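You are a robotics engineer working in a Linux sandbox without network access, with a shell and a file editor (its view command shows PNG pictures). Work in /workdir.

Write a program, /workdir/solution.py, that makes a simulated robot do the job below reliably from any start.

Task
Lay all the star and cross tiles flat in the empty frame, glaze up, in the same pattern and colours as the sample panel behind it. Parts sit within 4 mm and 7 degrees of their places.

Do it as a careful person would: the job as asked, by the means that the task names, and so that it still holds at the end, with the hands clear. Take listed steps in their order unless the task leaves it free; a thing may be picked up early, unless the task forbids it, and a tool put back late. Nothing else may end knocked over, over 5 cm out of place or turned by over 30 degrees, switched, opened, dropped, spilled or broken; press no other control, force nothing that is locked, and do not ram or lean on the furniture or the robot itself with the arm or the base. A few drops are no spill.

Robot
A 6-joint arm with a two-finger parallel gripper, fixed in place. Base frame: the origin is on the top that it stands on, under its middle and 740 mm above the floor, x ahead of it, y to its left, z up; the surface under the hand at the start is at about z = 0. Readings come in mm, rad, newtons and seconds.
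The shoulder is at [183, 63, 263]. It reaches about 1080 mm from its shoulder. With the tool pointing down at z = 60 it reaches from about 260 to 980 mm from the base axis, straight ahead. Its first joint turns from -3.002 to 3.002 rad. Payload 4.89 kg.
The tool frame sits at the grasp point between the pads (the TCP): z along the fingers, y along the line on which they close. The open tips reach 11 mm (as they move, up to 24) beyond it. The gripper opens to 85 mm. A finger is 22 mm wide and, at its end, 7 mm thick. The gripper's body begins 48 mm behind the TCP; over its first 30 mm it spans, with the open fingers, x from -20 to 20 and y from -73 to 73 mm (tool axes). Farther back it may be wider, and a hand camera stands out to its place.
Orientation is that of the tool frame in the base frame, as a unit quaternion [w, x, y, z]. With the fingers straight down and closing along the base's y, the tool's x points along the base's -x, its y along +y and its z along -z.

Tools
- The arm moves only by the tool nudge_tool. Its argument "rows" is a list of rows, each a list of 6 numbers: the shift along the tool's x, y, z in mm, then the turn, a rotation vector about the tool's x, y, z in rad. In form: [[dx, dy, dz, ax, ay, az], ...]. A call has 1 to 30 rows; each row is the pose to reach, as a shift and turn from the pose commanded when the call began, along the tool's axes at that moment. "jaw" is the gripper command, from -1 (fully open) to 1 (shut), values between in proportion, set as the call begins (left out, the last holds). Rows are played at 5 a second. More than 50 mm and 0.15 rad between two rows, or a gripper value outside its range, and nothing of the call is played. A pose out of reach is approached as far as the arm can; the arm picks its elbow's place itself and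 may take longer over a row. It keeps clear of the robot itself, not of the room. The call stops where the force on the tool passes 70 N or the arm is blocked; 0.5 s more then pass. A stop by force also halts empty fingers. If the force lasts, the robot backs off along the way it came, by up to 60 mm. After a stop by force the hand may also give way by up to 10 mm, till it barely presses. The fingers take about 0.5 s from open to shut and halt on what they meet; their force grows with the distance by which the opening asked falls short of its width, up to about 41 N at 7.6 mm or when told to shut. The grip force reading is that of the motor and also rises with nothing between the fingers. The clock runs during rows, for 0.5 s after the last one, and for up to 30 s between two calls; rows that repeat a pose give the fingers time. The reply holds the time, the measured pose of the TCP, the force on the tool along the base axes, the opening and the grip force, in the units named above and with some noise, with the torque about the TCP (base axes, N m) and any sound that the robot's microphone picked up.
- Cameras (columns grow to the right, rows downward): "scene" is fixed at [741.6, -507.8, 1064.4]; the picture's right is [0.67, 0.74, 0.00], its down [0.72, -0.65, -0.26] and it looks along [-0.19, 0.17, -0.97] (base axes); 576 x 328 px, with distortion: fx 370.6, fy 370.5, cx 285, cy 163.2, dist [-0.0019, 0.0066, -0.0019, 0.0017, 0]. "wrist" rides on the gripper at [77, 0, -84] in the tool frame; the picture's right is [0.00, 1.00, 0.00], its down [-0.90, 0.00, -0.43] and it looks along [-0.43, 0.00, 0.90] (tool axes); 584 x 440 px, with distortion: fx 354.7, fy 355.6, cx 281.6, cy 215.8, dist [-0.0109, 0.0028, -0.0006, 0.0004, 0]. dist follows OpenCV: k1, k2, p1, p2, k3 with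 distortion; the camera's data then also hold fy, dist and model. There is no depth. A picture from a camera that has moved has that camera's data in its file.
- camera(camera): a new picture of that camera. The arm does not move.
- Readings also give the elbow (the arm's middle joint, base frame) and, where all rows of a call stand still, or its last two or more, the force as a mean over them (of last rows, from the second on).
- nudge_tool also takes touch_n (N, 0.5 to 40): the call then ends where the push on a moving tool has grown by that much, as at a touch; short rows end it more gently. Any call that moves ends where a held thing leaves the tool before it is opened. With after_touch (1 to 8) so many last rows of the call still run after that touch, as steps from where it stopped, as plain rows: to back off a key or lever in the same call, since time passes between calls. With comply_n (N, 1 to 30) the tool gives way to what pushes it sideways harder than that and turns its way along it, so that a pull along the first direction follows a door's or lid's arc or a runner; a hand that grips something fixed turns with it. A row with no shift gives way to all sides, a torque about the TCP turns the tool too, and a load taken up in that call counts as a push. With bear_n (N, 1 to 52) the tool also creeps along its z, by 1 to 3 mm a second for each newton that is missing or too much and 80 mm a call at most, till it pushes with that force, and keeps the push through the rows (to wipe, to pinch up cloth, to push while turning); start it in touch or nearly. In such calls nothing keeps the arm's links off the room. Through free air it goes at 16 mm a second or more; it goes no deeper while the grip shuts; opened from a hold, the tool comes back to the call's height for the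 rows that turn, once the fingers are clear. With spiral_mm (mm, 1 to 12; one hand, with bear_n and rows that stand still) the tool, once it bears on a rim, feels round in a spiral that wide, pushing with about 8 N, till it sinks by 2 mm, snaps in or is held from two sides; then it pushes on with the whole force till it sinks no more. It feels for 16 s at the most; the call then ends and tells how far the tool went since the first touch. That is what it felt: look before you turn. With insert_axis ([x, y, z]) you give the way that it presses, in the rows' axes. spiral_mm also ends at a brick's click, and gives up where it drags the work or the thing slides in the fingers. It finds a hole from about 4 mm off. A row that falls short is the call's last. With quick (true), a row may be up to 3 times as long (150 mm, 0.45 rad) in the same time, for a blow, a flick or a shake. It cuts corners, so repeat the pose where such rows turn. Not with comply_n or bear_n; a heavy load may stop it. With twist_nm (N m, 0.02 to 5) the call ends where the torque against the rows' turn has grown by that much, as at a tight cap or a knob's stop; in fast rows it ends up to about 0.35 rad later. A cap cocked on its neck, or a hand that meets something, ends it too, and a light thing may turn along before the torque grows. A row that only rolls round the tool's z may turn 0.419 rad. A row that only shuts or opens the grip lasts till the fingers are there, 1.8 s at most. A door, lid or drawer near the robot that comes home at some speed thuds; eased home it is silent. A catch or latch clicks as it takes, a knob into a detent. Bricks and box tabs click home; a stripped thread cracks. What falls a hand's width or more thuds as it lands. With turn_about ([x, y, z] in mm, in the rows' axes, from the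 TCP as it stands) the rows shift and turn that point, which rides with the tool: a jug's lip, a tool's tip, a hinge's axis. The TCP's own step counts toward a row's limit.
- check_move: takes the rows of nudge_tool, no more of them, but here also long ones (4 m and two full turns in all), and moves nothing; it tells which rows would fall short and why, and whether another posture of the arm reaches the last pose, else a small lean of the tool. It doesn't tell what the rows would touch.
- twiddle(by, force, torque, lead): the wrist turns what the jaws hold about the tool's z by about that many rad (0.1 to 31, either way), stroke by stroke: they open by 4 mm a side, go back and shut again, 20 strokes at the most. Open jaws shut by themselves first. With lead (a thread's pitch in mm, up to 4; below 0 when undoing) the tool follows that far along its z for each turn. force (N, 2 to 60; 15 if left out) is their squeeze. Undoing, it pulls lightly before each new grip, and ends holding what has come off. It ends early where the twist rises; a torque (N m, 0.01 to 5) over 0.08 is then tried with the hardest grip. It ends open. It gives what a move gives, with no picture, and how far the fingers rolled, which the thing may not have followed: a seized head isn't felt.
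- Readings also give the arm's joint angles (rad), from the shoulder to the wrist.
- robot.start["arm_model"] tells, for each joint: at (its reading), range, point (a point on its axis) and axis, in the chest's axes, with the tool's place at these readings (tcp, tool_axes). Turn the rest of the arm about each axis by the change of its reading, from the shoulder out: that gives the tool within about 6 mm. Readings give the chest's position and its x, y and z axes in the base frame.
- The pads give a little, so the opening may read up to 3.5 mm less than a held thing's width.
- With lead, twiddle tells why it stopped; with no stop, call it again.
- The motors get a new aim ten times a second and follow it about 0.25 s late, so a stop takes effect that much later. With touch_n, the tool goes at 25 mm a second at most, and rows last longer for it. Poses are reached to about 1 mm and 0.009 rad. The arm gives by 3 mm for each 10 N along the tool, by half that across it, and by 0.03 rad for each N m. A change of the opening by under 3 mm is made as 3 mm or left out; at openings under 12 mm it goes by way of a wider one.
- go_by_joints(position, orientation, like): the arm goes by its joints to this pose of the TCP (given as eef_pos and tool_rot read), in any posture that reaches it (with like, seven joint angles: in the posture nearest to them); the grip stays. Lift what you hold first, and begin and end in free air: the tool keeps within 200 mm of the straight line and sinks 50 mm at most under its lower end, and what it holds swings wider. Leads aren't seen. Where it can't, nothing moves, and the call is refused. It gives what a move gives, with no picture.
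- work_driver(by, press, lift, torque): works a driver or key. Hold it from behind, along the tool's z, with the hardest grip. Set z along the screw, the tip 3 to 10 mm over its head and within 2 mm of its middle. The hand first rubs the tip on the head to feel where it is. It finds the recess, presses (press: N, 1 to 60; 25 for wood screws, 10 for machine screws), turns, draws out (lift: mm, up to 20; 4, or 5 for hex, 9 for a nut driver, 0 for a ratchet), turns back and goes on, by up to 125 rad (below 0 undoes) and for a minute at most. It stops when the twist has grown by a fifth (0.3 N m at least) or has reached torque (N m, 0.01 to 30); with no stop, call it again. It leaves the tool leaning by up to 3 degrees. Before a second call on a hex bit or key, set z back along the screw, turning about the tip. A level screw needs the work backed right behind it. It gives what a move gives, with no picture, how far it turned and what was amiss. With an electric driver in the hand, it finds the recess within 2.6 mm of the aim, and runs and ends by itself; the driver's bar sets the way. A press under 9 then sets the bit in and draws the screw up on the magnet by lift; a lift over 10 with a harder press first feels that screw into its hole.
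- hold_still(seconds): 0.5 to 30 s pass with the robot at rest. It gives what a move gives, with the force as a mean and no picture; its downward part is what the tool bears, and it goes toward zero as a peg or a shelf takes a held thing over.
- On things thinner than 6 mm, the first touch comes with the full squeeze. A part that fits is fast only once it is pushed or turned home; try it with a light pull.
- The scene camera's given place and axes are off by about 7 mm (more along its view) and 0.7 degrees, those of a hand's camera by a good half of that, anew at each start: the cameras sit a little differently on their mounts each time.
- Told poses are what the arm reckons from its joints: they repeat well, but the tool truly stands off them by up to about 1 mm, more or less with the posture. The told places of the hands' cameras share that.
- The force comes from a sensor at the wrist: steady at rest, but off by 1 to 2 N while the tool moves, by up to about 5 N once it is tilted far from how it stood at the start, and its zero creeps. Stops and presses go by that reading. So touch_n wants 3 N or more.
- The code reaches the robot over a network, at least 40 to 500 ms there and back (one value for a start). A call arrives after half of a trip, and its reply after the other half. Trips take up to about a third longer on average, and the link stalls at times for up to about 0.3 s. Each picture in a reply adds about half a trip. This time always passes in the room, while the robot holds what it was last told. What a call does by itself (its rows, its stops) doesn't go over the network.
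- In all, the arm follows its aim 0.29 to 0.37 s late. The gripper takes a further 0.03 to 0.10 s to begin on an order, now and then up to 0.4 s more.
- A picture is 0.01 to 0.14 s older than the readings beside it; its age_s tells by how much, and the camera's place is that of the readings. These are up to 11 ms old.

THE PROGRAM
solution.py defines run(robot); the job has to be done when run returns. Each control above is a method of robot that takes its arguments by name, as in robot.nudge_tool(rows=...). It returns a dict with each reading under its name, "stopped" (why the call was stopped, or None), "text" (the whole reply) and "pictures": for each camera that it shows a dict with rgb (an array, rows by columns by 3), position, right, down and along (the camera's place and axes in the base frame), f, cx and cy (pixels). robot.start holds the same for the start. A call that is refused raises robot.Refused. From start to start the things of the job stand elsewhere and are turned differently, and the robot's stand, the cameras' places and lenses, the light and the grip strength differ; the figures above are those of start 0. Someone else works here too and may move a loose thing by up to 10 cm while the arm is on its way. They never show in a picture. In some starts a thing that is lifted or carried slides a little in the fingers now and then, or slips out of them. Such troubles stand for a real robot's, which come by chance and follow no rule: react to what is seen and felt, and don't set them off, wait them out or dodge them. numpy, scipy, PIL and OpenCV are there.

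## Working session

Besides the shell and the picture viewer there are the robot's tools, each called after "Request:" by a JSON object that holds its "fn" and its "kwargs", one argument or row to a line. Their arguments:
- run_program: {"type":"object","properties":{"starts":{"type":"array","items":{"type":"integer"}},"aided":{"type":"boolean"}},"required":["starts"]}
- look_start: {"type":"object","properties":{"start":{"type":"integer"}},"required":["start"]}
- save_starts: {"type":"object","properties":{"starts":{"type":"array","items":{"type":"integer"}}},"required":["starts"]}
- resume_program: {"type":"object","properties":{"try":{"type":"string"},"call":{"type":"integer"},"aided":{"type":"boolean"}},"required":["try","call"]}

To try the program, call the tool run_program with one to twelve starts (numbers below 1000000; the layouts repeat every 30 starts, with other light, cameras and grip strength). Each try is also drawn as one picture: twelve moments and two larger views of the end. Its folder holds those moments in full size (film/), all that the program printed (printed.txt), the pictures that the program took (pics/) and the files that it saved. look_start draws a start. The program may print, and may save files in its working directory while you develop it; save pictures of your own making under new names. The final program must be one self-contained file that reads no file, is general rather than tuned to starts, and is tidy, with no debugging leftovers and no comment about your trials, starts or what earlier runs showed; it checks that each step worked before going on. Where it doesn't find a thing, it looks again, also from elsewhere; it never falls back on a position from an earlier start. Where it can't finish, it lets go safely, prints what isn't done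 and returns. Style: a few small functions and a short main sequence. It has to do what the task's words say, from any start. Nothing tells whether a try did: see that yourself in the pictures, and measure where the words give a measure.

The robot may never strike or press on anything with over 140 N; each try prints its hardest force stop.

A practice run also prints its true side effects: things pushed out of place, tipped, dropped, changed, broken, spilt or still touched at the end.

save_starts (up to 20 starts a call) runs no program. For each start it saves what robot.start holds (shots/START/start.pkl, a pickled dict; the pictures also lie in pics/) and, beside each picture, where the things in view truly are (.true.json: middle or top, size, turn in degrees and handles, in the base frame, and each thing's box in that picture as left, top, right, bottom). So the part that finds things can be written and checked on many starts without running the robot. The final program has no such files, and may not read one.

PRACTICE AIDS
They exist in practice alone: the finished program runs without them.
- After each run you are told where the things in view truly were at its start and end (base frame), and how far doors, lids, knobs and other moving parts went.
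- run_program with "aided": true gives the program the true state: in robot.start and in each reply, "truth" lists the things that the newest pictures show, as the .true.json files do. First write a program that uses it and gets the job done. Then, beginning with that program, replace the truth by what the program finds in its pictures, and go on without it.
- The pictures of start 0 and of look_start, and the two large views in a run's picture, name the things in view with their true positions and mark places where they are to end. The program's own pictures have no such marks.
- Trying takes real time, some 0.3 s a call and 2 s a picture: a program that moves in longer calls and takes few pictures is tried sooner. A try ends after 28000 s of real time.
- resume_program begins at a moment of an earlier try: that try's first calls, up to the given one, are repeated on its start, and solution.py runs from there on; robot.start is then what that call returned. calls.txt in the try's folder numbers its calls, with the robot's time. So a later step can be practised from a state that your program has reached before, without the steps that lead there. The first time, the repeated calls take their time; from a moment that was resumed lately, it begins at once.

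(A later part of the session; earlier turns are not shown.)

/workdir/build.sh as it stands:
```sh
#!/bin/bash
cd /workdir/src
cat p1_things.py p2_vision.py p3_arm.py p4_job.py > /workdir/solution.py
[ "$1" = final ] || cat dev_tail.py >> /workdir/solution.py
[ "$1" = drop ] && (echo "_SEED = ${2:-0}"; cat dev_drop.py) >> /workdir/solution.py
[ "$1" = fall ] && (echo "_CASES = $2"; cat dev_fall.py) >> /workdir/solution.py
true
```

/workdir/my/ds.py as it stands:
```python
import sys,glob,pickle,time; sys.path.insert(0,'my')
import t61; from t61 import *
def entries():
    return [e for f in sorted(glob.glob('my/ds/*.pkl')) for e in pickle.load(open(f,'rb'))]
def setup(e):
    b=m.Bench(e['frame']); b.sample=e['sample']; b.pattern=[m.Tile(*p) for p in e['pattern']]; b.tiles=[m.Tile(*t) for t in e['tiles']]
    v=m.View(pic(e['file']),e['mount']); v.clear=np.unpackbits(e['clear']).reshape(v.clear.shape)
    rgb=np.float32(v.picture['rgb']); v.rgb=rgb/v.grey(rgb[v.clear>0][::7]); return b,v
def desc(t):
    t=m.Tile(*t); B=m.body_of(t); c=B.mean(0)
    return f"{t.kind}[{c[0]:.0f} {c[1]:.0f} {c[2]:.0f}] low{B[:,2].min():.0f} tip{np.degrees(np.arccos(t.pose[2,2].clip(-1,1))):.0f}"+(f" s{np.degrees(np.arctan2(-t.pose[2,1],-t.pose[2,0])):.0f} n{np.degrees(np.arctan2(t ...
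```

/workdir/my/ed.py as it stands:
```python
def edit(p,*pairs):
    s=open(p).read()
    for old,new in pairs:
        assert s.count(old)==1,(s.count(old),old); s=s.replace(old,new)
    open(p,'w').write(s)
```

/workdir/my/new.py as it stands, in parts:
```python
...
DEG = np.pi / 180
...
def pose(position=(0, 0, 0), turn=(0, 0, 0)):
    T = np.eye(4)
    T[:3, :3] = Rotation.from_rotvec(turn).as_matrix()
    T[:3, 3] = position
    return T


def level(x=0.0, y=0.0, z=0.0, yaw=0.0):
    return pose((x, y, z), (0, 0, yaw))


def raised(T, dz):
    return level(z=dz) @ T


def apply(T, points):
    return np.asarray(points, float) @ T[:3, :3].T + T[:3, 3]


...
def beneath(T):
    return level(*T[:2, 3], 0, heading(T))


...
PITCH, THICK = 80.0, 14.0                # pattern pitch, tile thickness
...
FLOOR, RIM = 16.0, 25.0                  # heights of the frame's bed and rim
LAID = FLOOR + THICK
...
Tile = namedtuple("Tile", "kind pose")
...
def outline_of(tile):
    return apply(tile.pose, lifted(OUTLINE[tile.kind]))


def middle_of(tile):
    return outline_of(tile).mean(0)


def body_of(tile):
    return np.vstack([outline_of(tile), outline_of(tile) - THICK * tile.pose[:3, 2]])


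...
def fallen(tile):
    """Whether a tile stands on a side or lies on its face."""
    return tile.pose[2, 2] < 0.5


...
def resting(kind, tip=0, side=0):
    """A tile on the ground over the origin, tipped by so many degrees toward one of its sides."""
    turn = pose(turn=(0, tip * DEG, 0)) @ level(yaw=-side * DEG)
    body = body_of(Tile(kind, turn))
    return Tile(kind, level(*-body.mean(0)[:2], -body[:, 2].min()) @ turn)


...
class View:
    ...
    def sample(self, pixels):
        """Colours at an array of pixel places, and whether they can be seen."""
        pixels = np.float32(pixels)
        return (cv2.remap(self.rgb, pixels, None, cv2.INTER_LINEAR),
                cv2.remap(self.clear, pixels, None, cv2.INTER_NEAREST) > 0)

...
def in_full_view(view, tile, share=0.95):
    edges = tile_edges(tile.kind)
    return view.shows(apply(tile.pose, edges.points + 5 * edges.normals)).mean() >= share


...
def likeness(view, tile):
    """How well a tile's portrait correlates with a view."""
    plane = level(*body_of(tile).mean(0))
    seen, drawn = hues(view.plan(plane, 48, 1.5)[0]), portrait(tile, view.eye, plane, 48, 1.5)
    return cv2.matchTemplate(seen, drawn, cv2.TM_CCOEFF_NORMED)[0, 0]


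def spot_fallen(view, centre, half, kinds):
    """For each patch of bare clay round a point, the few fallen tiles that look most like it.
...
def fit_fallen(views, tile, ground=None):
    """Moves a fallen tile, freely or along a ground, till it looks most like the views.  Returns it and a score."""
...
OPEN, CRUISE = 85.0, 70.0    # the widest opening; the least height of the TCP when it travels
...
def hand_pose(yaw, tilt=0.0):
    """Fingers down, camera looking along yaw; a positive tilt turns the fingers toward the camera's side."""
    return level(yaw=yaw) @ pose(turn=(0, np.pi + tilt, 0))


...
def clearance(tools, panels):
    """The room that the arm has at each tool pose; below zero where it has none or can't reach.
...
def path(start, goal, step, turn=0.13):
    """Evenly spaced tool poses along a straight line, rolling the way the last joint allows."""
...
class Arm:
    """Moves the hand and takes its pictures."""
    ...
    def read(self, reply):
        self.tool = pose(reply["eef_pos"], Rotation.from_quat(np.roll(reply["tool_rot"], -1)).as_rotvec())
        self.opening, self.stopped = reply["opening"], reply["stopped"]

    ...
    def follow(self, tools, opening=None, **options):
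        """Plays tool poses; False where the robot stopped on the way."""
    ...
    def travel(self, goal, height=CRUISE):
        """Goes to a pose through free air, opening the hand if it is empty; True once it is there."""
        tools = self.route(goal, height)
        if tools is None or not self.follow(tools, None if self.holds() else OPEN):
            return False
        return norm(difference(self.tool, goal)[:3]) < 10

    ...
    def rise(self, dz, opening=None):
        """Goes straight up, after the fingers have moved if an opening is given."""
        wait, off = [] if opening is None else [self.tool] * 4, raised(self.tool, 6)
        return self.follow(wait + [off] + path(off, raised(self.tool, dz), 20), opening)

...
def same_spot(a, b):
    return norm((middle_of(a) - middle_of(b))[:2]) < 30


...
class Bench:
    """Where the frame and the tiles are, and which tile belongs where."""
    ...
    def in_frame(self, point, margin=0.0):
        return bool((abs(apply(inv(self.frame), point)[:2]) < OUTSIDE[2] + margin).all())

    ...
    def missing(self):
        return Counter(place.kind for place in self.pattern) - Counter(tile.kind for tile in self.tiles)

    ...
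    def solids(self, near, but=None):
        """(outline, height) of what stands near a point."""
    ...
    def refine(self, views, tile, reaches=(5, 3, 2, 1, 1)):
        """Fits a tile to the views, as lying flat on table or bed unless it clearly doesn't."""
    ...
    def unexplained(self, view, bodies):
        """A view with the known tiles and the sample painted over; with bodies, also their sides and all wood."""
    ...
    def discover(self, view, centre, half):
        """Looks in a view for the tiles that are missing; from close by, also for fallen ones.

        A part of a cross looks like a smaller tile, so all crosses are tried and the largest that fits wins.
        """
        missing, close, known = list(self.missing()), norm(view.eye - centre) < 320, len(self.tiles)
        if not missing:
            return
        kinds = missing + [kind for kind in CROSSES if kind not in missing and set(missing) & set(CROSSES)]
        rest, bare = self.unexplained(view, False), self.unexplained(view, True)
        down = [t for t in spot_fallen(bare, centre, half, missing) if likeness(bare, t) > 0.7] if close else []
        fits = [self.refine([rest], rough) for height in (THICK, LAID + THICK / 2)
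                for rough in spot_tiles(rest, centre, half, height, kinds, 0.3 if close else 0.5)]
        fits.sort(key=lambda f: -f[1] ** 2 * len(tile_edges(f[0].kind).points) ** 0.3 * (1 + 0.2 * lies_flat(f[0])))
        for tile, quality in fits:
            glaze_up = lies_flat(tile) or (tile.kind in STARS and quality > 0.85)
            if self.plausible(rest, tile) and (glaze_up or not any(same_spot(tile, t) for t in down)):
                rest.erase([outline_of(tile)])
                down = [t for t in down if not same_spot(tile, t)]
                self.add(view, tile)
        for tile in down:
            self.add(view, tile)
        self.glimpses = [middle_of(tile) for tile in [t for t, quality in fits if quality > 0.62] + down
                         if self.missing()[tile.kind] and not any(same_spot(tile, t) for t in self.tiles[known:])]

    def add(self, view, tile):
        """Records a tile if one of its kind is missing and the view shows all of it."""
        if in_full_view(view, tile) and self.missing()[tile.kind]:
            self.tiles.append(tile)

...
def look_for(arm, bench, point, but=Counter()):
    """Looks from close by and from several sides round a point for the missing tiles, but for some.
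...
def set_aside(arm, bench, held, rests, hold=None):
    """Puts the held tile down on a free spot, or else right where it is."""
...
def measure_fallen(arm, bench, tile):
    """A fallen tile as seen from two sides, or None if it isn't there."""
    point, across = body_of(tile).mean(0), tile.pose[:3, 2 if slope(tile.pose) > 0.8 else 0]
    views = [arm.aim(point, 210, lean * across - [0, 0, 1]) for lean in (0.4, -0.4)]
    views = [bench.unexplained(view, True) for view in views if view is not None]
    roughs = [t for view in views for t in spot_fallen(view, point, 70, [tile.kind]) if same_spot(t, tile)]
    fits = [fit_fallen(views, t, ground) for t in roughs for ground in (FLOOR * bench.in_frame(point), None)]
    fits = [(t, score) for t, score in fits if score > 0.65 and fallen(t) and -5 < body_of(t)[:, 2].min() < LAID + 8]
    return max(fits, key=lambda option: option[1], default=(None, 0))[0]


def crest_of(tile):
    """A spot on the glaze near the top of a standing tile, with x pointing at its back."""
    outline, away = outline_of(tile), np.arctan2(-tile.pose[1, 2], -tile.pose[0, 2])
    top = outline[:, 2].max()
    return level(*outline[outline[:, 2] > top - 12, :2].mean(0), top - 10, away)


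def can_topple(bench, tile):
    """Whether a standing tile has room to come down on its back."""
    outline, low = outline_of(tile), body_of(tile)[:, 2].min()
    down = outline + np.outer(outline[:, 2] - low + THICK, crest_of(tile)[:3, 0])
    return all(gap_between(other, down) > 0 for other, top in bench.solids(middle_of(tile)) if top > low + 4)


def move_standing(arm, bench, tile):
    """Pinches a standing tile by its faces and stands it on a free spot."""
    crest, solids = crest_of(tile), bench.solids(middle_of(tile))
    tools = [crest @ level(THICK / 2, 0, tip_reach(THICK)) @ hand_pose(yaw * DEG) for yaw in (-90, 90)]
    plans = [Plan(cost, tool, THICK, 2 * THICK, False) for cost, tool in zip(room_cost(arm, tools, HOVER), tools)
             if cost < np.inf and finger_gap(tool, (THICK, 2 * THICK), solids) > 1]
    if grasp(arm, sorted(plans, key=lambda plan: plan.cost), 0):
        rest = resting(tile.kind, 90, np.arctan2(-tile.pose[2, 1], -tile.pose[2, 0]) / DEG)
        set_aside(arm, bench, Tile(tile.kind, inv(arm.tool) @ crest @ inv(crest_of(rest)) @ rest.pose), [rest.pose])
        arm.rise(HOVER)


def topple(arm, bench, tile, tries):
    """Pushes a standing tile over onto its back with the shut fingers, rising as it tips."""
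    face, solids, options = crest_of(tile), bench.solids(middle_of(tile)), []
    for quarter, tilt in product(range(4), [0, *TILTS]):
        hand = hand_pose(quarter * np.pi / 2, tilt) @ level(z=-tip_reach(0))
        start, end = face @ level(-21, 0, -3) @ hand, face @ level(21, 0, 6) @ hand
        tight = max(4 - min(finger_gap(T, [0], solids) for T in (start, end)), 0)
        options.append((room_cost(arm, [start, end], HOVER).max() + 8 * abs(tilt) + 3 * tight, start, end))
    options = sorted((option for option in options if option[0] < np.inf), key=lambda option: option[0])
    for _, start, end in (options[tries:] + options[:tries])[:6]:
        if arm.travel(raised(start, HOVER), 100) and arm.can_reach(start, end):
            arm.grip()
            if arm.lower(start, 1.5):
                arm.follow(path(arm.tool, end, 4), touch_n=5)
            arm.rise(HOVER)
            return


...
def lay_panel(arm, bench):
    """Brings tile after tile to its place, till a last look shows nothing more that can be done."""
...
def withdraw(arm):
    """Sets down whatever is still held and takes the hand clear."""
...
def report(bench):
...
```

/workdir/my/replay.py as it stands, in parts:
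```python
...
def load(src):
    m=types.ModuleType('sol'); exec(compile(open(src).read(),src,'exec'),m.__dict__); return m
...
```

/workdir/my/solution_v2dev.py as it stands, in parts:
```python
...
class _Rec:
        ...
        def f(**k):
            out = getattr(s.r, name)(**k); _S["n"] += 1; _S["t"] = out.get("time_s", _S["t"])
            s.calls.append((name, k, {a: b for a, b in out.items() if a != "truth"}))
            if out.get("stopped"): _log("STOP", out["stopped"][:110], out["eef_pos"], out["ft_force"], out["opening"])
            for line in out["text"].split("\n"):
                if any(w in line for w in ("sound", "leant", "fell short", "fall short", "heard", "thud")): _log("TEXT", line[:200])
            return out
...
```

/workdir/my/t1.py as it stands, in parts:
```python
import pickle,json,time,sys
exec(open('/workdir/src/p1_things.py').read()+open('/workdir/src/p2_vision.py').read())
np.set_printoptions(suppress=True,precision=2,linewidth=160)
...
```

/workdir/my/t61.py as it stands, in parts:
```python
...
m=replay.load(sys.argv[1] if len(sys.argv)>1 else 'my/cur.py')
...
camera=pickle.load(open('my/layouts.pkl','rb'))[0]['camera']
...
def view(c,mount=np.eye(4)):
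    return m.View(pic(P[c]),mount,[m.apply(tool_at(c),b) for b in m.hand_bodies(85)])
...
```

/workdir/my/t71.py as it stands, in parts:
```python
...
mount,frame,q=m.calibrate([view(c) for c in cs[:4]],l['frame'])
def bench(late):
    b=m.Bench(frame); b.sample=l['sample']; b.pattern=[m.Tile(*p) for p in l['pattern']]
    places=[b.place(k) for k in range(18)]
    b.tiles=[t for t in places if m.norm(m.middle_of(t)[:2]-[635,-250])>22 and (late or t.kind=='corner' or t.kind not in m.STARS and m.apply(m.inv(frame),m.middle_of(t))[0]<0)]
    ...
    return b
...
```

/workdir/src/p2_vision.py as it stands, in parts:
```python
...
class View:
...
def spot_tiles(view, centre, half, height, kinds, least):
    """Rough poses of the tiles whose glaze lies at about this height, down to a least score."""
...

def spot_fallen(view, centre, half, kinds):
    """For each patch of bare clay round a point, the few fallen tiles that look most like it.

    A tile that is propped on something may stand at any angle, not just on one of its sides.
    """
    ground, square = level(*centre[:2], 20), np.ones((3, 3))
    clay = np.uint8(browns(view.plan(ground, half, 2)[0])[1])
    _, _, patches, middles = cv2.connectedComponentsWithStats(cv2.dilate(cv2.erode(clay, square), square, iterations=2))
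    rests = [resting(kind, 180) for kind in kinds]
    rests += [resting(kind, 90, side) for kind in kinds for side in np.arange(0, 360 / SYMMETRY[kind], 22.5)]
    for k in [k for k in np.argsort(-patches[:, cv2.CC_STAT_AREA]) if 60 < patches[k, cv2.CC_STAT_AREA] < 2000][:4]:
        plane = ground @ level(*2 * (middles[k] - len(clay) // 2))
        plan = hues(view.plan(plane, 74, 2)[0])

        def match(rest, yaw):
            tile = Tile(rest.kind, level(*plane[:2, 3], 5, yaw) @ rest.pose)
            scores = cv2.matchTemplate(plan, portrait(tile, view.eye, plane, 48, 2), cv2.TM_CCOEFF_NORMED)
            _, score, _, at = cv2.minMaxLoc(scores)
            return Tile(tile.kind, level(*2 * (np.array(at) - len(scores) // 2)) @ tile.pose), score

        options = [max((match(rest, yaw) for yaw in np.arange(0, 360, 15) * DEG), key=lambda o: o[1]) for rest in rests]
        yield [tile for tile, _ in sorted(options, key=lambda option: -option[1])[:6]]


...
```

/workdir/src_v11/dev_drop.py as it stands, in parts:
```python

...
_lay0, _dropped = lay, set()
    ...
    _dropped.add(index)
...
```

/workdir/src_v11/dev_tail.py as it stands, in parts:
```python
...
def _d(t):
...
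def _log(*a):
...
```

```bash
cd /workdir && cat > my/t75.py <<'E'
import sys; sys.path.insert(0,'my')
from ds import *
from multiprocessing import Pool
def job(e):
    b,v=setup(e); bare=b.unexplained(v,True); out=[]
    for R in m.spot_fallen(bare,e['centre'],e['half'],list(b.missing())):
        F=[m.fit_fallen([bare],t) for t in R[:4]]; t,s=max(F,key=lambda f:f[1])
        out.append((float(m.likeness(bare,R[0])),s+.05,tuple(t),m.in_full_view(v,t)))
    return out
if __name__=='__main__':
    E=entries()
    with Pool(2) as p: R=p.map(job,E,1)
    pickle.dump(R,open('my/t75.pkl','wb'))
E
time OMP_NUM_THREADS=1 OPENBLAS_NUM_THREADS=1 python3 my/t75.py my/new.py
cat > my/t76.py <<'E'
import sys; sys.path.insert(0,'my')
from ds import *
E=entries(); R=pickle.load(open('my/t75.pkl','rb')); agree=[]; print(len(E))
for k,(e,out) in enumerate(zip(E,R)):
    found=[m.Tile(*t) for t in e['found']]
    for a,s,t,full in out:
        t=m.Tile(*t); near=[f for f in found if m.same_spot(f,t)]
        if near and m.fallen(near[0]) and m.fallen(t) and near[0].pose[:3,2]@t.pose[:3,2]>.9: agree.append(round(s*100))
        elif s>.68 or (near and m.fallen(near[0])): print(k,e['run'][5:],e['call'],'%.2f %.2f'%(a,s),desc(t),'' if full else 'PART','| old:',[desc(f) for f in near])
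print(sorted(agree))
E
python3 my/t76.py my/new.py
```

```text
186
1 021_start30 239 0.80 0.87 yellow[391 -329 26] low-1 tip37 s-22 n180  | old: ['yellow[391 -330 12] low5 tip180']
3 021_start30 282 0.79 0.84 yellow[464 -469 15] low7 tip179  | old: ['yellow[463 -471 7] low0 tip0']
6 021_start30 436 0.81 0.86 yellow[527 -374 16] low8 tip178  | old: ['yellow[527 -374 7] low0 tip0']
13 021_start31 420 0.62 0.74 yellow[480 -114 42] low35 tip180  | old: ['yellow[481 -113 37] low29 tip1']
16 021_start34 291 0.83 0.88 yellow[348 -356 15] low8 tip180  | old: ['yellow[348 -355 7] low0 tip0']
20 021_start34 460 0.84 0.89 yellow[431 -473 13] low5 tip178  | old: ['yellow[431 -474 7] low0 tip0']
32 021_start40 334 0.73 0.80 yellow[373 118 44] low5 tip109 s1 n-171  | old: ['yellow[359 111 12] low5 tip180']
34 021_start40 376 0.85 0.87 yellow[486 59 16] low8 tip178  | old: ['yellow[487 59 7] low0 tip0']
34 021_start40 376 0.43 0.87 yellow[486 60 14] low6 tip178  | old: ['yellow[487 59 7] low0 tip0']
37 021_start40 541 0.87 0.91 yellow[526 -51 14] low4 tip175  | old: ['yellow[526 -52 7] low0 tip0']
47 021_start44 341 0.77 0.84 yellow[478 6 12] low5 tip179  | old: ['yellow[478 5 7] low-0 tip0']
50 021_start44 480 0.82 0.87 yellow[478 78 13] low6 tip180  | old: ['yellow[478 78 7] low-0 tip0']
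53 022_start33 30 0.40 0.70 corner[659 318 -40] low-59 tip74 s171 n-83  | old: []
54 022_start33 259 0.73 0.83 yellow[386 126 46] low7 tip104 s7 n-166  | old: ['yellow[376 120 12] low5 tip180']
55 022_start33 277 0.77 0.89 yellow[434 82 13] low1 tip174  | old: ['yellow[434 82 7] low0 tip0']
59 022_start33 420 0.82 0.85 yellow[573 -40 15] low7 tip178  | old: ['yellow[573 -42 7] low0 tip0']
60 022_start33 430 0.78 0.85 yellow[547 79 17] low2 tip168  | old: ['yellow[546 77 7] low0 tip0']
63 022_start37 298 0.82 0.85 yellow[303 -363 14] low5 tip177  | old: ['yellow[301 -364 7] low-0 tip0']
66 022_start37 482 0.82 0.86 yellow[378 -484 14] low7 tip180  | old: ['yellow[377 -484 7] low-0 tip0']
67 022_start38 33 0.69 0.93 corner[554 242 25] low10 tip75 s-91 n-151  | old: []
68 022_start38 35 0.69 0.86 corner[561 244 16] low0 tip68 s-92 n-151  | old: ['corner[557 242 12] low1 tip9']
74 022_start38 323 0.86 0.89 yellow[365 15 13] low3 tip175  | old: ['yellow[363 16 7] low0 tip0']
77 022_start38 470 0.85 0.87 yellow[181 440 10] low-4 tip168  | old: ['yellow[180 440 7] low0 tip0']
77 022_start38 470 0.59 0.69 yellow[381 320 40] low4 tip105 s20 n90  | old: []
81 022_start40 302 0.74 0.84 yellow[379 110 40] low3 tip72 s18 n43  | old: ['yellow[371 105 12] low5 tip180']
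82 022_start40 345 0.79 0.84 yellow[467 -58 16] low9 tip180  | old: ['yellow[466 -59 7] low-0 tip0']
85 022_start40 525 0.79 0.84 yellow[419 7 17] low10 tip180  | old: ['yellow[419 6 7] low-0 tip0']
89 022_start44 413 0.83 0.89 yellow[307 289 12] low5 tip180  | old: ['yellow[306 289 7] low-0 tip0']
92 022_start44 480 0.80 0.86 yellow[458 -15 13] low6 tip180  | old: ['yellow[458 -16 7] low-0 tip0']
95 022_start45 99 0.69 0.75 corner[230 676 35] low8 tip91 s115 n95  | old: []
97 022_start45 118 0.53 0.71 corner[232 675 24] low8 tip75 s-178 n99  | old: []
98 022_start45 120 0.71 0.80 corner[228 671 24] low7 tip80 s-168 n102  | old: []
99 022_start45 122 0.72 0.80 corner[234 673 20] low2 tip78 s20 n101  | old: []
100 022_start45 124 0.69 0.81 corner[232 677 20] low4 tip77 s178 n97  | old: ['corner[230 680 10] low-0 tip20']
101 022_start45 126 0.57 0.76 corner[232 674 4] low-12 tip73 s-175 n99  | old: []
102 022_start45 128 0.58 0.75 corner[232 674 1] low-17 tip74 s-168 n103  | old: []
104 022_start45 143 0.51 0.74 corner[233 676 24] low8 tip76 s178 n97  | old: []
114 022_start45 210 0.62 0.68 corner[230 689 32] low5 tip86 s-23 n98  | old: []
135 022_start49 723 0.58 0.77 yellow[262 -390 48] low40 tip179  | old: ['yellow[261 -389 39] low30 tip2']
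140 026_start49 3 0.62 0.73 edge[290 -627 7] low-16 tip78 s114 n88  | old: []
142 027_start45 3 0.77 0.86 corner[231 676 20] low6 tip91 s-180 n98  | old: []
143 027_start45 3 0.55 0.75 corner[362 634 31] low9 tip40 s-39 n122  | old: []
146 027_start45 7 0.73 0.79 corner[232 680 20] low6 tip92 s179 n98  | old: ['corner[233 681 13] low-3 tip47 s-170 n101']
149 028_start64 148 0.62 0.72 edge[712 72 22] low5 tip90 s137 n142 PART | old: []
173 033_start108 166 0.56 0.73 edge[78 909 8] low-9 tip91 s135 n-156 PART | old: []
181 034_start122 343 0.81 0.87 yellow[395 -269 14] low1 tip171  | old: ['yellow[396 -267 7] low0 tip0']
[76, 78, 78, 80, 80, 82, 82, 82, 82, 82, 83, 83, 83, 83, 83, 84, 84, 84, 84, 84, 85, 87, 87, 87, 87, 89, 89, 90, 91, 91, 92, 92, 92, 93, 94, 95, 98]
real	5m8.824s
user	10m6.100s
sys	0m1.884s
```

```bash
cd /workdir && python3 - <<'E'
import sys; sys.path.insert(0,'my')
from ed import edit
edit('src/p2_vision.py',
('''        options = [max((match(rest, yaw) for yaw in np.arange(0, 360, 15) * DEG), key=lambda o: o[1]) for rest in rests]
        yield [tile for tile, _ in sorted(options, key=lambda option: -option[1])[:6]]
''','''        options = [best_of(match(rest, yaw) for yaw in np.arange(0, 360, 15) * DEG) for rest in rests]
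        yield [tile for tile, _ in sorted(options, key=lambda option: -option[1])[:4]]
'''),
('''def spot_fallen(view''','''def best_of(options):
    """Of (tile, score) pairs, the one with the highest score."""
    return max(options, key=lambda option: option[1], default=(None, 0.0))


def spot_fallen(view'''))
edit('src/p4_job.py',
('''        down = [t for t in spot_fallen(bare, centre, half, missing) if likeness(bare, t) > 0.7] if close else []
        fits = [self.refine([rest], rough) for height in (THICK, LAID + THICK / 2)
                for rough in spot_tiles(rest, centre, half, height, kinds, 0.3 if close else 0.5)]
''','''        roughs = [tile for height in (THICK, LAID + THICK / 2)
                  for tile in spot_tiles(rest, centre, half, height, kinds, 0.3 if close else 0.5)]
        odd = [best_of(fit_fallen([bare], tile) for tile in options)
               for options in (spot_fallen(bare, centre, half, missing) if close else ())]
        down = [tile for tile, score in odd if score > 0.7 and fallen(tile)]
        fits = [self.refine([rest], rough) for rough in roughs + [tile for tile, _ in odd if not fallen(tile)]]
'''),
('''    roughs = [t for view in views for t in spot_fallen(view, point, 70, [tile.kind]) if same_spot(t, tile)]
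    fits = [fit_fallen(views, t, ground) for t in roughs for ground in (FLOOR * bench.in_frame(point), None)]
    fits = [(t, score) for t, score in fits if score > 0.65 and fallen(t) and -5 < body_of(t)[:, 2].min() < LAID + 8]
    return max(fits, key=lambda option: option[1], default=(None, 0))[0]
''','''    roughs = [t for view in views for options in spot_fallen(view, point, 70, [tile.kind]) for t in options]
    roughs = [t for t in roughs + [tile] if views and same_spot(t, tile)]
    fits = [fit_fallen(views, t, ground) for t in roughs for ground in (FLOOR * bench.in_frame(point), None)]
    tile, score = best_of((t, score) for t, score in fits if -8 < body_of(t)[:, 2].min() < LAID + 8)
    return tile if score > 0.65 and fallen(tile) else None
'''),
('''    """A spot on the glaze near the top of a standing tile, with x pointing at its back."""
    outline, away = outline_of(tile), np.arctan2(-tile.pose[1, 2], -tile.pose[0, 2])
    top = outline[:, 2].max()
    return level(*outline[outline[:, 2] > top - 12, :2].mean(0), top - 10, away)
''','''    """A spot on the glaze near the top of a standing tile, with x pointing at its back and z up its face."""
    x, y, z = -tile.pose[:3, 2]
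    axes = level(yaw=np.arctan2(y, x)) @ pose(turn=(0, -np.arcsin(z), 0))
    outline = apply(inv(axes), outline_of(tile))
    top = outline[:, 2].max()
    return axes @ level(*outline[outline[:, 2] > top - 12, :2].mean(0), top - 10)
'''),
('''    down = outline + np.outer(outline[:, 2] - low + THICK, crest_of(tile)[:3, 0])
''','''    down = outline + np.outer(outline[:, 2] - low + THICK, beneath(crest_of(tile))[:3, 0])
'''),
('''        set_aside(arm, bench, Tile(tile.kind, inv(arm.tool) @ crest @ inv(crest_of(rest)) @ rest.pose), [rest.pose])
''','''        set_aside(arm, bench, Tile(tile.kind, inv(arm.tool) @ tile.pose), [rest.pose])
'''),
('''    face, solids, options = crest_of(tile), bench.solids(middle_of(tile)), []
''','''    crest, solids, options = crest_of(tile), bench.solids(middle_of(tile)), []
    face = raised(beneath(crest), crest[2, 3])
'''))
E
cat src/p1_things.py src/p2_vision.py src/p3_arm.py src/p4_job.py > my/new.py
cat > my/t77.py <<'E'
import sys; sys.path.insert(0,'my')
from t71 import *
from multiprocessing import Pool
def one(c):
    b=bench(c>400); n=len(b.tiles); b.discover(view(c,mount),point,220); return c,[desc(t) for t in b.tiles[n:]]
def two(pair):
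    b=bench(pair[0]>400)
    class A:
        it=iter([view(c,mount) for c in pair])
        def aim(s,*a): return next(s.it)
    rough=m.Tile('edge',m.level(712,-253,6,2)@m.resting('edge',90,51).pose); t0=time.time()
    t=m.measure_fallen(A(),b,rough); return pair,t and (desc(t),m.can_topple(b,t),m.crest_of(t)[:3].round(2).tolist()),round(time.time()-t0)
if __name__=='__main__':
    with Pool(2) as p:
        for r in p.map(one,(140,146,148,150,152,154,156,158,438,440,442,444,446,448,456,458,460,462,464,466),1): print(r)
        for r in p.map(two,((152,154),(156,158),(446,448),(458,460),(464,466)),1): print(r)
E
time OMP_NUM_THREADS=1 OPENBLAS_NUM_THREADS=1 python3 my/t77.py my/new.py
```

```text
(140, ['[ 713.9 -256.9   33.3] low1 top54 tip79 side-59 n-119'])
(146, ['[ 711.7 -253.    23. ] low6 top59 tip91 side47 n-105'])
(148, ['[ 714.9 -256.4   29.3] low-2 top51 tip77 side-62 n-121'])
(150, [])
(152, ['[ 719.1 -255.4   22.4] low-10 top43 tip77 side-58 n-119'])
(154, ['[ 712.1 -256.4   40.9] low21 top79 tip83 side41 n-126'])
(156, ['[ 715.4 -254.9   24.1] low6 top59 tip92 side51 n-106'])
(158, ['[ 716.  -255.5   24. ] low6 top59 tip91 side51 n-105'])
(438, ['[ 715.1 -256.8   26.9] low-4 top48 tip77 side-62 n-121'])
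(440, [])
(442, ['[ 714.6 -257.5   31.4] low-1 top52 tip77 side-59 n-119'])
(444, [])
(446, ['[ 707.9 -249.8   25. ] low8 top62 tip92 side133 n-135'])
(448, ['[ 714.6 -257.2   29.5] low-4 top50 tip78 side-57 n-119'])
(456, [])
(458, ['[ 714.4 -253.4   50. ] low10 top75 tip73 side-33 n-100'])
(460, ['[ 718.2 -254.5   27.8] low-6 top48 tip65 side-53 n-110'])
(462, [])
(464, [])
(466, [])
((152, 154), ('[ 714.5 -257.5   31.2] low-1 top52 tip78 side-61 n-121', False, [[0.5, -0.86, 0.1, 706.71], [0.84, 0.51, 0.18, -258.46], [-0.21, 0.0, 0.98, 42.6]]), 26)
((156, 158), ('[ 719.7 -255.2   36.8] low0 top53 tip90 side-45 n-122', False, [[0.53, -0.85, 0.0, 706.98], [0.85, 0.53, 0.0, -255.53], [-0.0, 0.0, 1.0, 43.17]]), 26)
((446, 448), ('[ 715.3 -257.9   30.2] low-2 top51 tip78 side-60 n-120', False, [[0.49, -0.87, 0.11, 707.66], [0.85, 0.5, 0.18, -258.99], [-0.21, 0.0, 0.98, 41.55]]), 27)
((458, 460), ('[ 717.6 -254.7   30.5] low-2 top51 tip65 side-56 n-112', False, [[0.33, -0.93, 0.15, 704.07], [0.84, 0.37, 0.39, -252.0], [-0.42, 0.0, 0.91, 41.83]]), 27)
((464, 466), None, 27)
real	2m36.710s
user	4m40.879s
sys	0m0.644s
```

```bash
cd /workdir && cat my/mkresume.py; sed -i 's/^_wrap("fit_fallen".*$//' src/dev_tail.py && ./build.sh && python3 -c "import solution" && cat my/lint.py
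```

```text
"""usage: mkresume.py RUN CALL [body] -> appends a harness with the record as it was at that call"""
import sys,pickle,numpy as np
sys.path.insert(0,'/workdir/my'); import replay
m,L=replay.state(sys.argv[1],int(sys.argv[2])); arm,b=L['arm'],L['bench']
assert L['at']==int(sys.argv[2]),L['at']
T=lambda ts:[(t.kind,t.pose.tolist()) for t in ts]
st=dict(mount=arm.mount.tolist(),camera=arm.camera.tolist(),frame=b.frame.tolist(),sample=b.sample.tolist(),pattern=T(b.pattern),tiles=T(b.tiles))
body=sys.argv[3] if len(sys.argv)>3 else "lay_panel(arm, bench)"
open('/workdir/solution.py','a').write(f'''
_ST = {st!r}
def _run(robot):
    arm = Arm.__new__(Arm); arm.robot, arm.mount, arm.camera, arm.asked = robot, np.array(_ST["mount"]), np.array(_ST["camera"]), OPEN
    arm.read(robot.hold_still(seconds=0.5)); bench = Bench(np.array(_ST["frame"])); bench.sample = np.array(_ST["sample"])
    arm.panels, arm.hub = [bench.sample], bench.frame[:3, 3]
    bench.pattern, bench.tiles = ([Tile(k, np.array(p)) for k, p in _ST[n]] for n in ("pattern", "tiles"))
    {body}
    withdraw(arm); report(bench)
''')
import ast,re,collections
src=open('solution.py').read(); tree=ast.parse(src)
loads=collections.Counter(n.id for n in ast.walk(tree) if isinstance(n,ast.Name) and isinstance(n.ctx,ast.Load))
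attrs=collections.Counter(n.attr for n in ast.walk(tree) if isinstance(n,ast.Attribute) and isinstance(n.ctx,ast.Load))
for n in tree.body:
    names=[]
    if isinstance(n,(ast.FunctionDef,ast.ClassDef)): names=[n.name]
    if isinstance(n,ast.Assign): names=[x.id for t in n.targets for x in ast.walk(t) if isinstance(x,ast.Name)]
    if isinstance(n,(ast.Import,ast.ImportFrom)): names=[a.asname or a.name for a in n.names]
    for k in names:
        if not loads[k] and k!='run': print('unused',k)
    if isinstance(n,ast.ClassDef):
        for f in n.body:
            if isinstance(f,ast.FunctionDef) and not attrs[f.name] and f.name!='__init__': print('unused method',f.name)
for f in ast.walk(tree):
    if isinstance(f,ast.FunctionDef):
        L={n.id for n in ast.walk(f) if isinstance(n,ast.Name) and isinstance(n.ctx,ast.Load)}
        S={n.id for n in ast.walk(f) if isinstance(n,ast.Name) and isinstance(n.ctx,ast.Store)}|{a.arg for a in f.args.args}
        for k in S-L-{'_','self'}: print('unused local',f.name,k)
        if f.end_lineno-f.lineno>26: print('long',f.name,f.end_lineno-f.lineno)
for i,l in enumerate(src.split('\n'),1):
    if len(l)>120: print('wide',i,len(l),l.strip()[:70])
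print(len(src.split('\n')),'lines')
```

Request:
{"fn": "run_program", "kwargs": {
  "starts": [181]
}}

```text
start 181: the program ran to its end; ended at 672 s after 337 calls; force stops 0; side effects: none; picture: runs/041_start181/film.png
truly, at the start (base frame, mm): tile frame middle [567.0, -183.0, 13.0], turned -44.0 degrees; corner tile middle [595.0, -9.0, 7.0], turned -56.0 degrees; corner tile middle [651.0, -52.0, 7.0], turned -40.0 degrees; corner tile middle [725.0, -72.0, 7.0], turned -23.0 degrees; corner tile middle [793.0, -134.0, 7.0], turned -58.0 degrees; edge tile middle [745.0, -302.0, 7.0], turned -42.0 degrees; edge tile middle [786.0, -253.0, 7.0], turned -34.0 degrees; edge tile middle [852.0, -212.0, 7.0], turned -42.0 degrees; edge tile middle [761.0, -440.0, 7.0], turned -32.0 degrees; edge tile middle [860.0, -417.0, 7.0], turned -46.0 degrees; edge tile middle [902.0, -349.0, 7.0], turned -141.0 degrees; white star tile middle [369.0, 67.0, 7.0], turned -42.0 degrees; yellow star tile middle [361.0, -231.0, 7.0], turned -75.0 degrees; blue star tile middle [548.0, 92.0, 7.0], turned -16.0 degrees; blue star tile middle [247.0, -77.0, 7.0], turned -68.0 degrees; yellow star tile middle [425.0, 191.0, 7.0], turned -17.0 degrees
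truly, at the end (base frame, mm): tile frame middle [567.0, -183.0, 13.0], turned -44.0 degrees; corner tile middle [679.0, -210.0, 23.0], turned 136.0 degrees; corner tile middle [453.0, -157.0, 23.0], turned -44.0 degrees; corner tile middle [598.0, -296.0, 23.0], turned 46.0 degrees; corner tile middle [538.0, -70.0, 23.0], turned -135.0 degrees; edge tile middle [496.0, -113.0, 23.0], turned -134.0 degrees; edge tile middle [498.0, -198.0, 23.0], turned -45.0 degrees; edge tile middle [554.0, -254.0, 23.0], turned -45.0 degrees; edge tile middle [580.0, -112.0, 23.0], turned 135.0 degrees; edge tile middle [637.0, -252.0, 23.0], turned 46.0 degrees; edge tile middle [636.0, -168.0, 23.0], turned 135.0 degrees; white star tile middle [483.0, -156.0, 23.0], turned -45.0 degrees; yellow star tile middle [594.0, -156.0, 23.0], turned -45.0 degrees; blue star tile middle [596.0, -268.0, 23.0], turned -44.0 degrees; blue star tile middle [539.0, -99.0, 23.0], turned -45.0 degrees; yellow star tile middle [540.0, -211.0, 23.0], turned -44.0 degrees
All tiles lie in the frame as in the sample.
```

```bash
cd /workdir && grep -v "grasp cost\|  held \[\| ok " runs/041_start181/log.txt | cut -c1-220
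```

```text
[9 20s] calib [ 0.1 -4.9  5.2 -2.1  3.3  4.1] [ 567.2 -182.5    0. ] 135.77 1.0 4
[12 28s] sample [  3.7 307.6 132.   62.   -0.6  -0.6] ['white', 'yellow', 'blue', 'blue', 'yellow', 'white']
[24 57s] survey 18 {}
[32 75s]   grasp FAILED [645.9 -65.   82. ]
[32 75s] corner@[624.  -55.2  14. ] y-39.4 s0.0 -> 1 OPEN 
[34 77s] CLOSE corner@[623.8 -54.5  14. ] y-39.4 s0.0 -> None
[34 77s] corner@[623.8 -54.5  14. ] y-39.4 s0.0 -> 1 OPEN 
[201 421s]   set aside edge@[ 861.6 -246.1   15. ] y-134.0 s0.2
[201 421s] edge@[ 890.1 -334.4   14. ] y-140.6 s0.0 -> 7 OPEN 2:2.2/0.2
[303 612s]   set aside blue@[361.2 -92.6  15. ] y15.5 s0.3
[303 612s] blue@[247.4 -77.3  14. ] y22.2 s0.0 -> 15 OPEN 2:2.5/0.3 7:2.1/0.2 16:2.3/0.4
[337 671s] inspect 18 0:1.7/0.6 1:1.2/0.4 2:2.2/0.3 3:1.5/0.2 4:1.9/0.3 5:0.9/0.7 6:1.1/0.1 7:1.9/0.0 8:0.9/0.7 9:1.0/0.0 10:0.9/0.2 11:0.8/0.5 12:1.6/0.9 13:0.7/0.0 14:0.5/0.2 15:1.3/0.8 16:2.3/0.4 17:1.4/0.2
[337 671s] real 539 cpu 35
```

```bash
cd /workdir && cat > my/mk181.py <<'E'
import sys; late=sys.argv.pop()=='late'; sys.path.insert(0,'my')
from t71 import *
b=bench(late); T=lambda ts:[(t.kind,t.pose.tolist()) for t in ts]
st=dict(mount=mount.tolist(),camera=camera.tolist(),frame=b.frame.tolist(),sample=b.sample.tolist(),pattern=T([m.Tile(*p) for p in l['pattern']]),tiles=T(b.tiles))
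open('/workdir/solution.py','a').write(f'''
_ST = {st!r}
def _run(robot):
    arm = Arm.__new__(Arm); arm.robot, arm.mount, arm.camera, arm.asked = robot, np.array(_ST["mount"]), np.array(_ST["camera"]), OPEN
    arm.read(robot.hold_still(seconds=0.5)); bench = Bench(np.array(_ST["frame"])); bench.sample = np.array(_ST["sample"])
    arm.panels, arm.hub = [bench.sample], bench.frame[:3, 3]
    bench.pattern, bench.tiles = ([Tile(k, np.array(p)) for k, p in _ST[n]] for n in ("pattern", "tiles"))
    look_for(arm, bench, arm.tool[:3, 3])
    lay_panel(arm, bench)
    withdraw(arm); report(bench)
''')
E
./build.sh && python3 my/mk181.py my/new.py late && python3 -c "import solution" && sed -n 436,458p runs/040_start181/calls.txt | tr '\n' ';'
```

```text
436 898.0 s camera;437 901.3 s nudge_tool;438 902.0 s camera;439 910.8 s nudge_tool;440 911.6 s camera;441 915.4 s nudge_tool;442 916.2 s camera;443 919.4 s nudge_tool;444 920.2 s camera;445 922.7 s nudge_tool;446 923.4 s camera;447 925.8 s nudge_tool;448 926.5 s camera;449 938.8 s nudge_tool;450 939.1 s check_move;451 941.1 s nudge_tool;452 944.4 s nudge_tool;453 946.1 s nudge_tool;454 948.9 s nudge_tool;455 951.8 s nudge_tool;456 952.5 s camera;457 955.7 s nudge_tool;458 956.4 s camera;
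```

Request:
{"fn": "resume_program", "kwargs": {
  "try": "040_start181",
  "call": 444
}}

```text
start 181: the program ran to its end; ended at 1077 s after 48 calls; force stops 0; side effects: none; picture: runs/042_start181/film.png
truly, at the start (base frame, mm): tile frame middle [567.0, -183.0, 13.0], turned -44.0 degrees; corner tile middle [595.0, -9.0, 7.0], turned -56.0 degrees; corner tile middle [651.0, -52.0, 7.0], turned -40.0 degrees; corner tile middle [725.0, -72.0, 7.0], turned -23.0 degrees; corner tile middle [793.0, -134.0, 7.0], turned -58.0 degrees; edge tile middle [745.0, -302.0, 7.0], turned -42.0 degrees; edge tile middle [786.0, -253.0, 7.0], turned -34.0 degrees; edge tile middle [852.0, -212.0, 7.0], turned -42.0 degrees; edge tile middle [761.0, -440.0, 7.0], turned -32.0 degrees; edge tile middle [860.0, -417.0, 7.0], turned -46.0 degrees; edge tile middle [902.0, -349.0, 7.0], turned -141.0 degrees; white star tile middle [369.0, 67.0, 7.0], turned -42.0 degrees; yellow star tile middle [361.0, -231.0, 7.0], turned -75.0 degrees; blue star tile middle [548.0, 92.0, 7.0], turned -16.0 degrees; blue star tile middle [247.0, -77.0, 7.0], turned -68.0 degrees; yellow star tile middle [425.0, 191.0, 7.0], turned -17.0 degrees
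truly, at the end (base frame, mm): tile frame middle [567.0, -183.0, 13.0], turned -44.0 degrees; corner tile middle [680.0, -210.0, 23.0], turned 137.0 degrees; corner tile middle [598.0, -296.0, 23.0], turned 46.0 degrees; corner tile middle [454.0, -156.0, 23.0], turned -45.0 degrees; corner tile middle [537.0, -70.0, 23.0], turned -134.0 degrees; edge tile middle [495.0, -113.0, 23.0], turned -134.0 degrees; edge tile middle [498.0, -198.0, 23.0], turned -45.0 degrees; edge tile middle [637.0, -252.0, 23.0], turned 46.0 degrees; edge tile middle [555.0, -254.0, 23.0], turned -45.0 degrees; edge tile middle [637.0, -168.0, 23.0], turned 136.0 degrees; edge tile middle [580.0, -112.0, 23.0], turned 136.0 degrees; white star tile middle [482.0, -155.0, 23.0], turned -44.0 degrees; yellow star tile middle [595.0, -153.0, 23.0], turned -44.0 degrees; blue star tile middle [596.0, -266.0, 23.0], turned -44.0 degrees; blue star tile middle [538.0, -99.0, 23.0], turned -44.0 degrees; yellow star tile middle [540.0, -212.0, 23.0], turned -45.0 degrees
All tiles lie in the frame as in the sample.
```

```bash
cd /workdir && cut -c1-220 runs/042_start181/log.txt
```

```text
[3 923s] LOOK_FOR [ 682.5 -271.4  142.3] {'edge': 1} -> {} ['edge@@[ 713.7 -259.5   40.7] low15.7 tip83 down32 n-133']
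[7 936s] FALLEN edge@@[ 713.7 -259.5   40.7] low15.7 tip83 down32 n-133 -> edge@@[ 714.6 -257.3   30.3] low-1.7 tip79 down-60 n-120
[7 936s]   CAN TOPPLE False
[12 973s]   grasp cost 0.0 w 14.0 got 14.0 tilt 11 direct False [ 712.9 -248.6   64.7]
[15 983s]   set aside edge@@[ 703.4 -343.5   31.9] low0.6 tip90 down-60 n-134
[20 992s] FALLEN edge@@[ 703.4 -343.5   31.9] low0.6 tip90 down-60 n-134 -> edge@@[ 697.3 -339.9   14.5] low0.0 tip90 down-90 n-135
[20 992s]   CAN TOPPLE True
[28 1035s] LOOK_FOR [ 706.6 -329.8  107.5] {'edge': 1} -> {} ['edge@[ 702.1 -335.2   14. ] y-44.9 s0.0']
[35 1053s]   grasp cost 2.0 w 21.4 got 21.2 tilt 0 direct True [ 719.8 -317.6   29.4]
[37 1058s]   held [ 0.2 -0.7 -0.8 -2.5 -0.3  0. ] 21.2
[44 1070s] edge@[ 702.1 -335.2   14. ] y-44.9 s0.0 -> 6 ok 6:1.7/0.8
[48 1076s] inspect 18 0:0.0/0.0 1:1.5/0.4 2:1.1/1.2 3:0.9/0.0 4:1.7/0.1 5:0.9/0.8 6:1.8/0.8 7:1.0/0.1 8:0.6/0.0 9:0.6/0.4 10:1.1/0.3 11:0.6/0.2 12:0.2/0.1 13:1.2/0.7 14:1.0/0.0 15:0.7/0.2 16:1.4/0.1 17:2.0/0.7
[48 1076s] real 164 cpu 60
```

View /workdir/runs/042_start181/film.png

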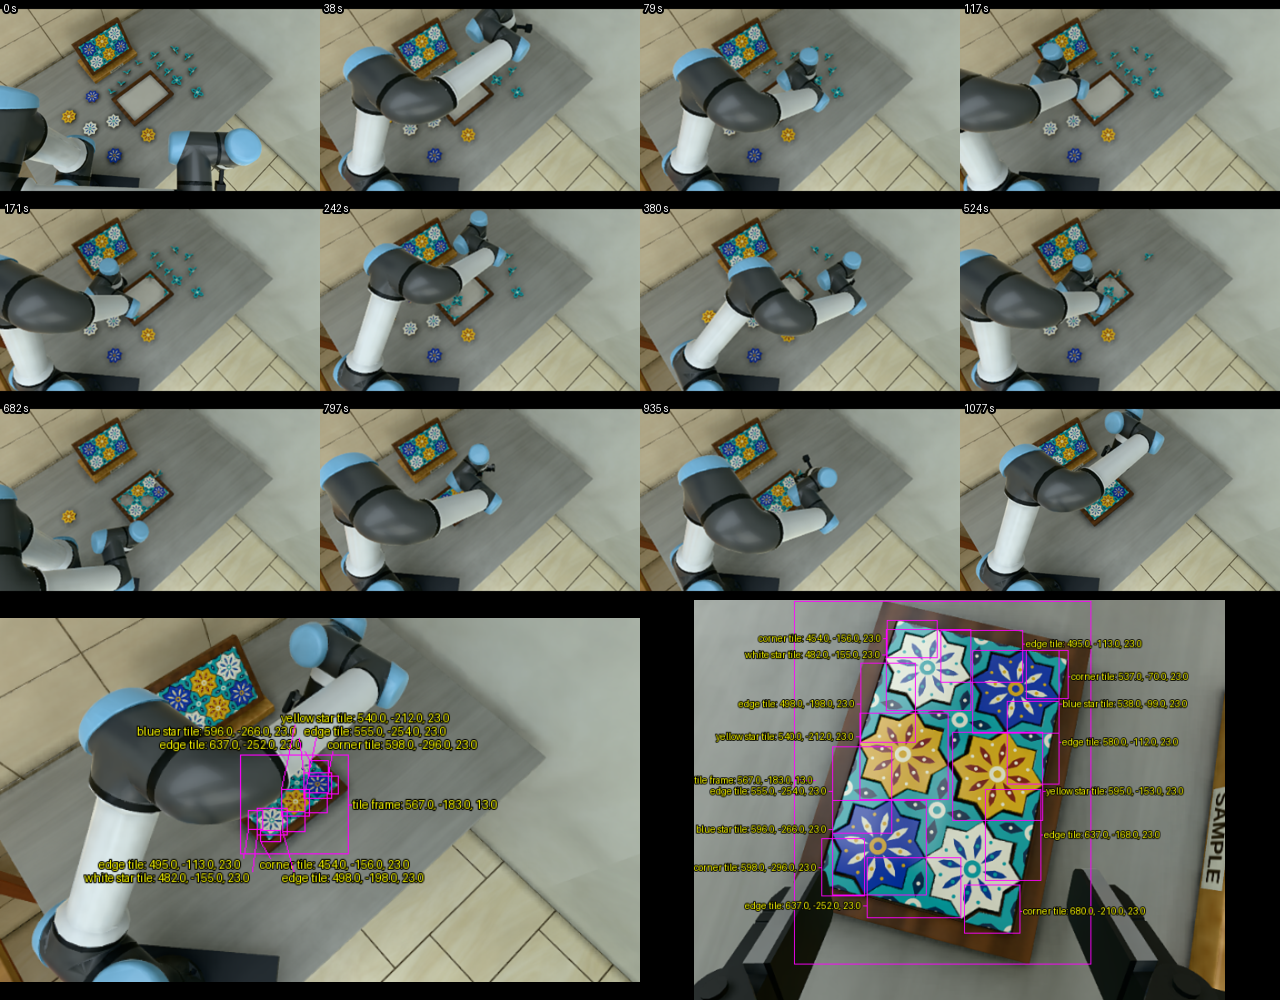

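```bash
cd /workdir && cat > src/dev_drop.py <<'E'

# ======== development only: lets some tiles go at a slant over the rim or laid tiles, to practise the recovery
_lay0, _dropped = lay, set()
def lay(arm, bench, held, index):
    rng = np.random.default_rng([_SEED, index, int(abs(bench.sample[0, 3]) // 20)])
    if index in _dropped or rng.random() > (0.45 if held.kind in ("edge", "corner") else 0.12): return _lay0(arm, bench, held, index)
    _dropped.add(index)
    x, y = rng.uniform(-1, 1, 2) * [140, 100]
    if rng.random() < 0.8:
        x, y = (np.sign(x) * rng.uniform(105, 160), y) if rng.random() < 0.4 else (x, np.sign(y) * rng.uniform(65, 120))
    tilt = rng.uniform(25, 65) * DEG * rng.choice([-1, 1])
    tools = []
    for yaw in rng.uniform(0, 6.28, 12):
        tool = hand_pose(yaw, tilt); body = body_of(Tile(held.kind, tool @ held.pose))
        tools.append(pose(apply(bench.frame, (x, y, 0)) - [*body.mean(0)[:2], body[:, 2].min() - LAID - rng.uniform(10, 30)]) @ tool)
    tool = max(tools, key=lambda T: min(clearance([T], arm.panels)[0], 40))
    if clearance([tool], arm.panels)[0] < 15 or not arm.travel(tool, 130): return _lay0(arm, bench, held, index)
    _log("DROP", index, _d(Tile(held.kind, arm.tool @ held.pose)))
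    arm.follow([arm.tool] * 4, min(arm.opening + 25, 85)); arm.rise(40)
    return held
E
./build.sh drop 1 && python3 -c "import solution"
```

```text
(no output)
```

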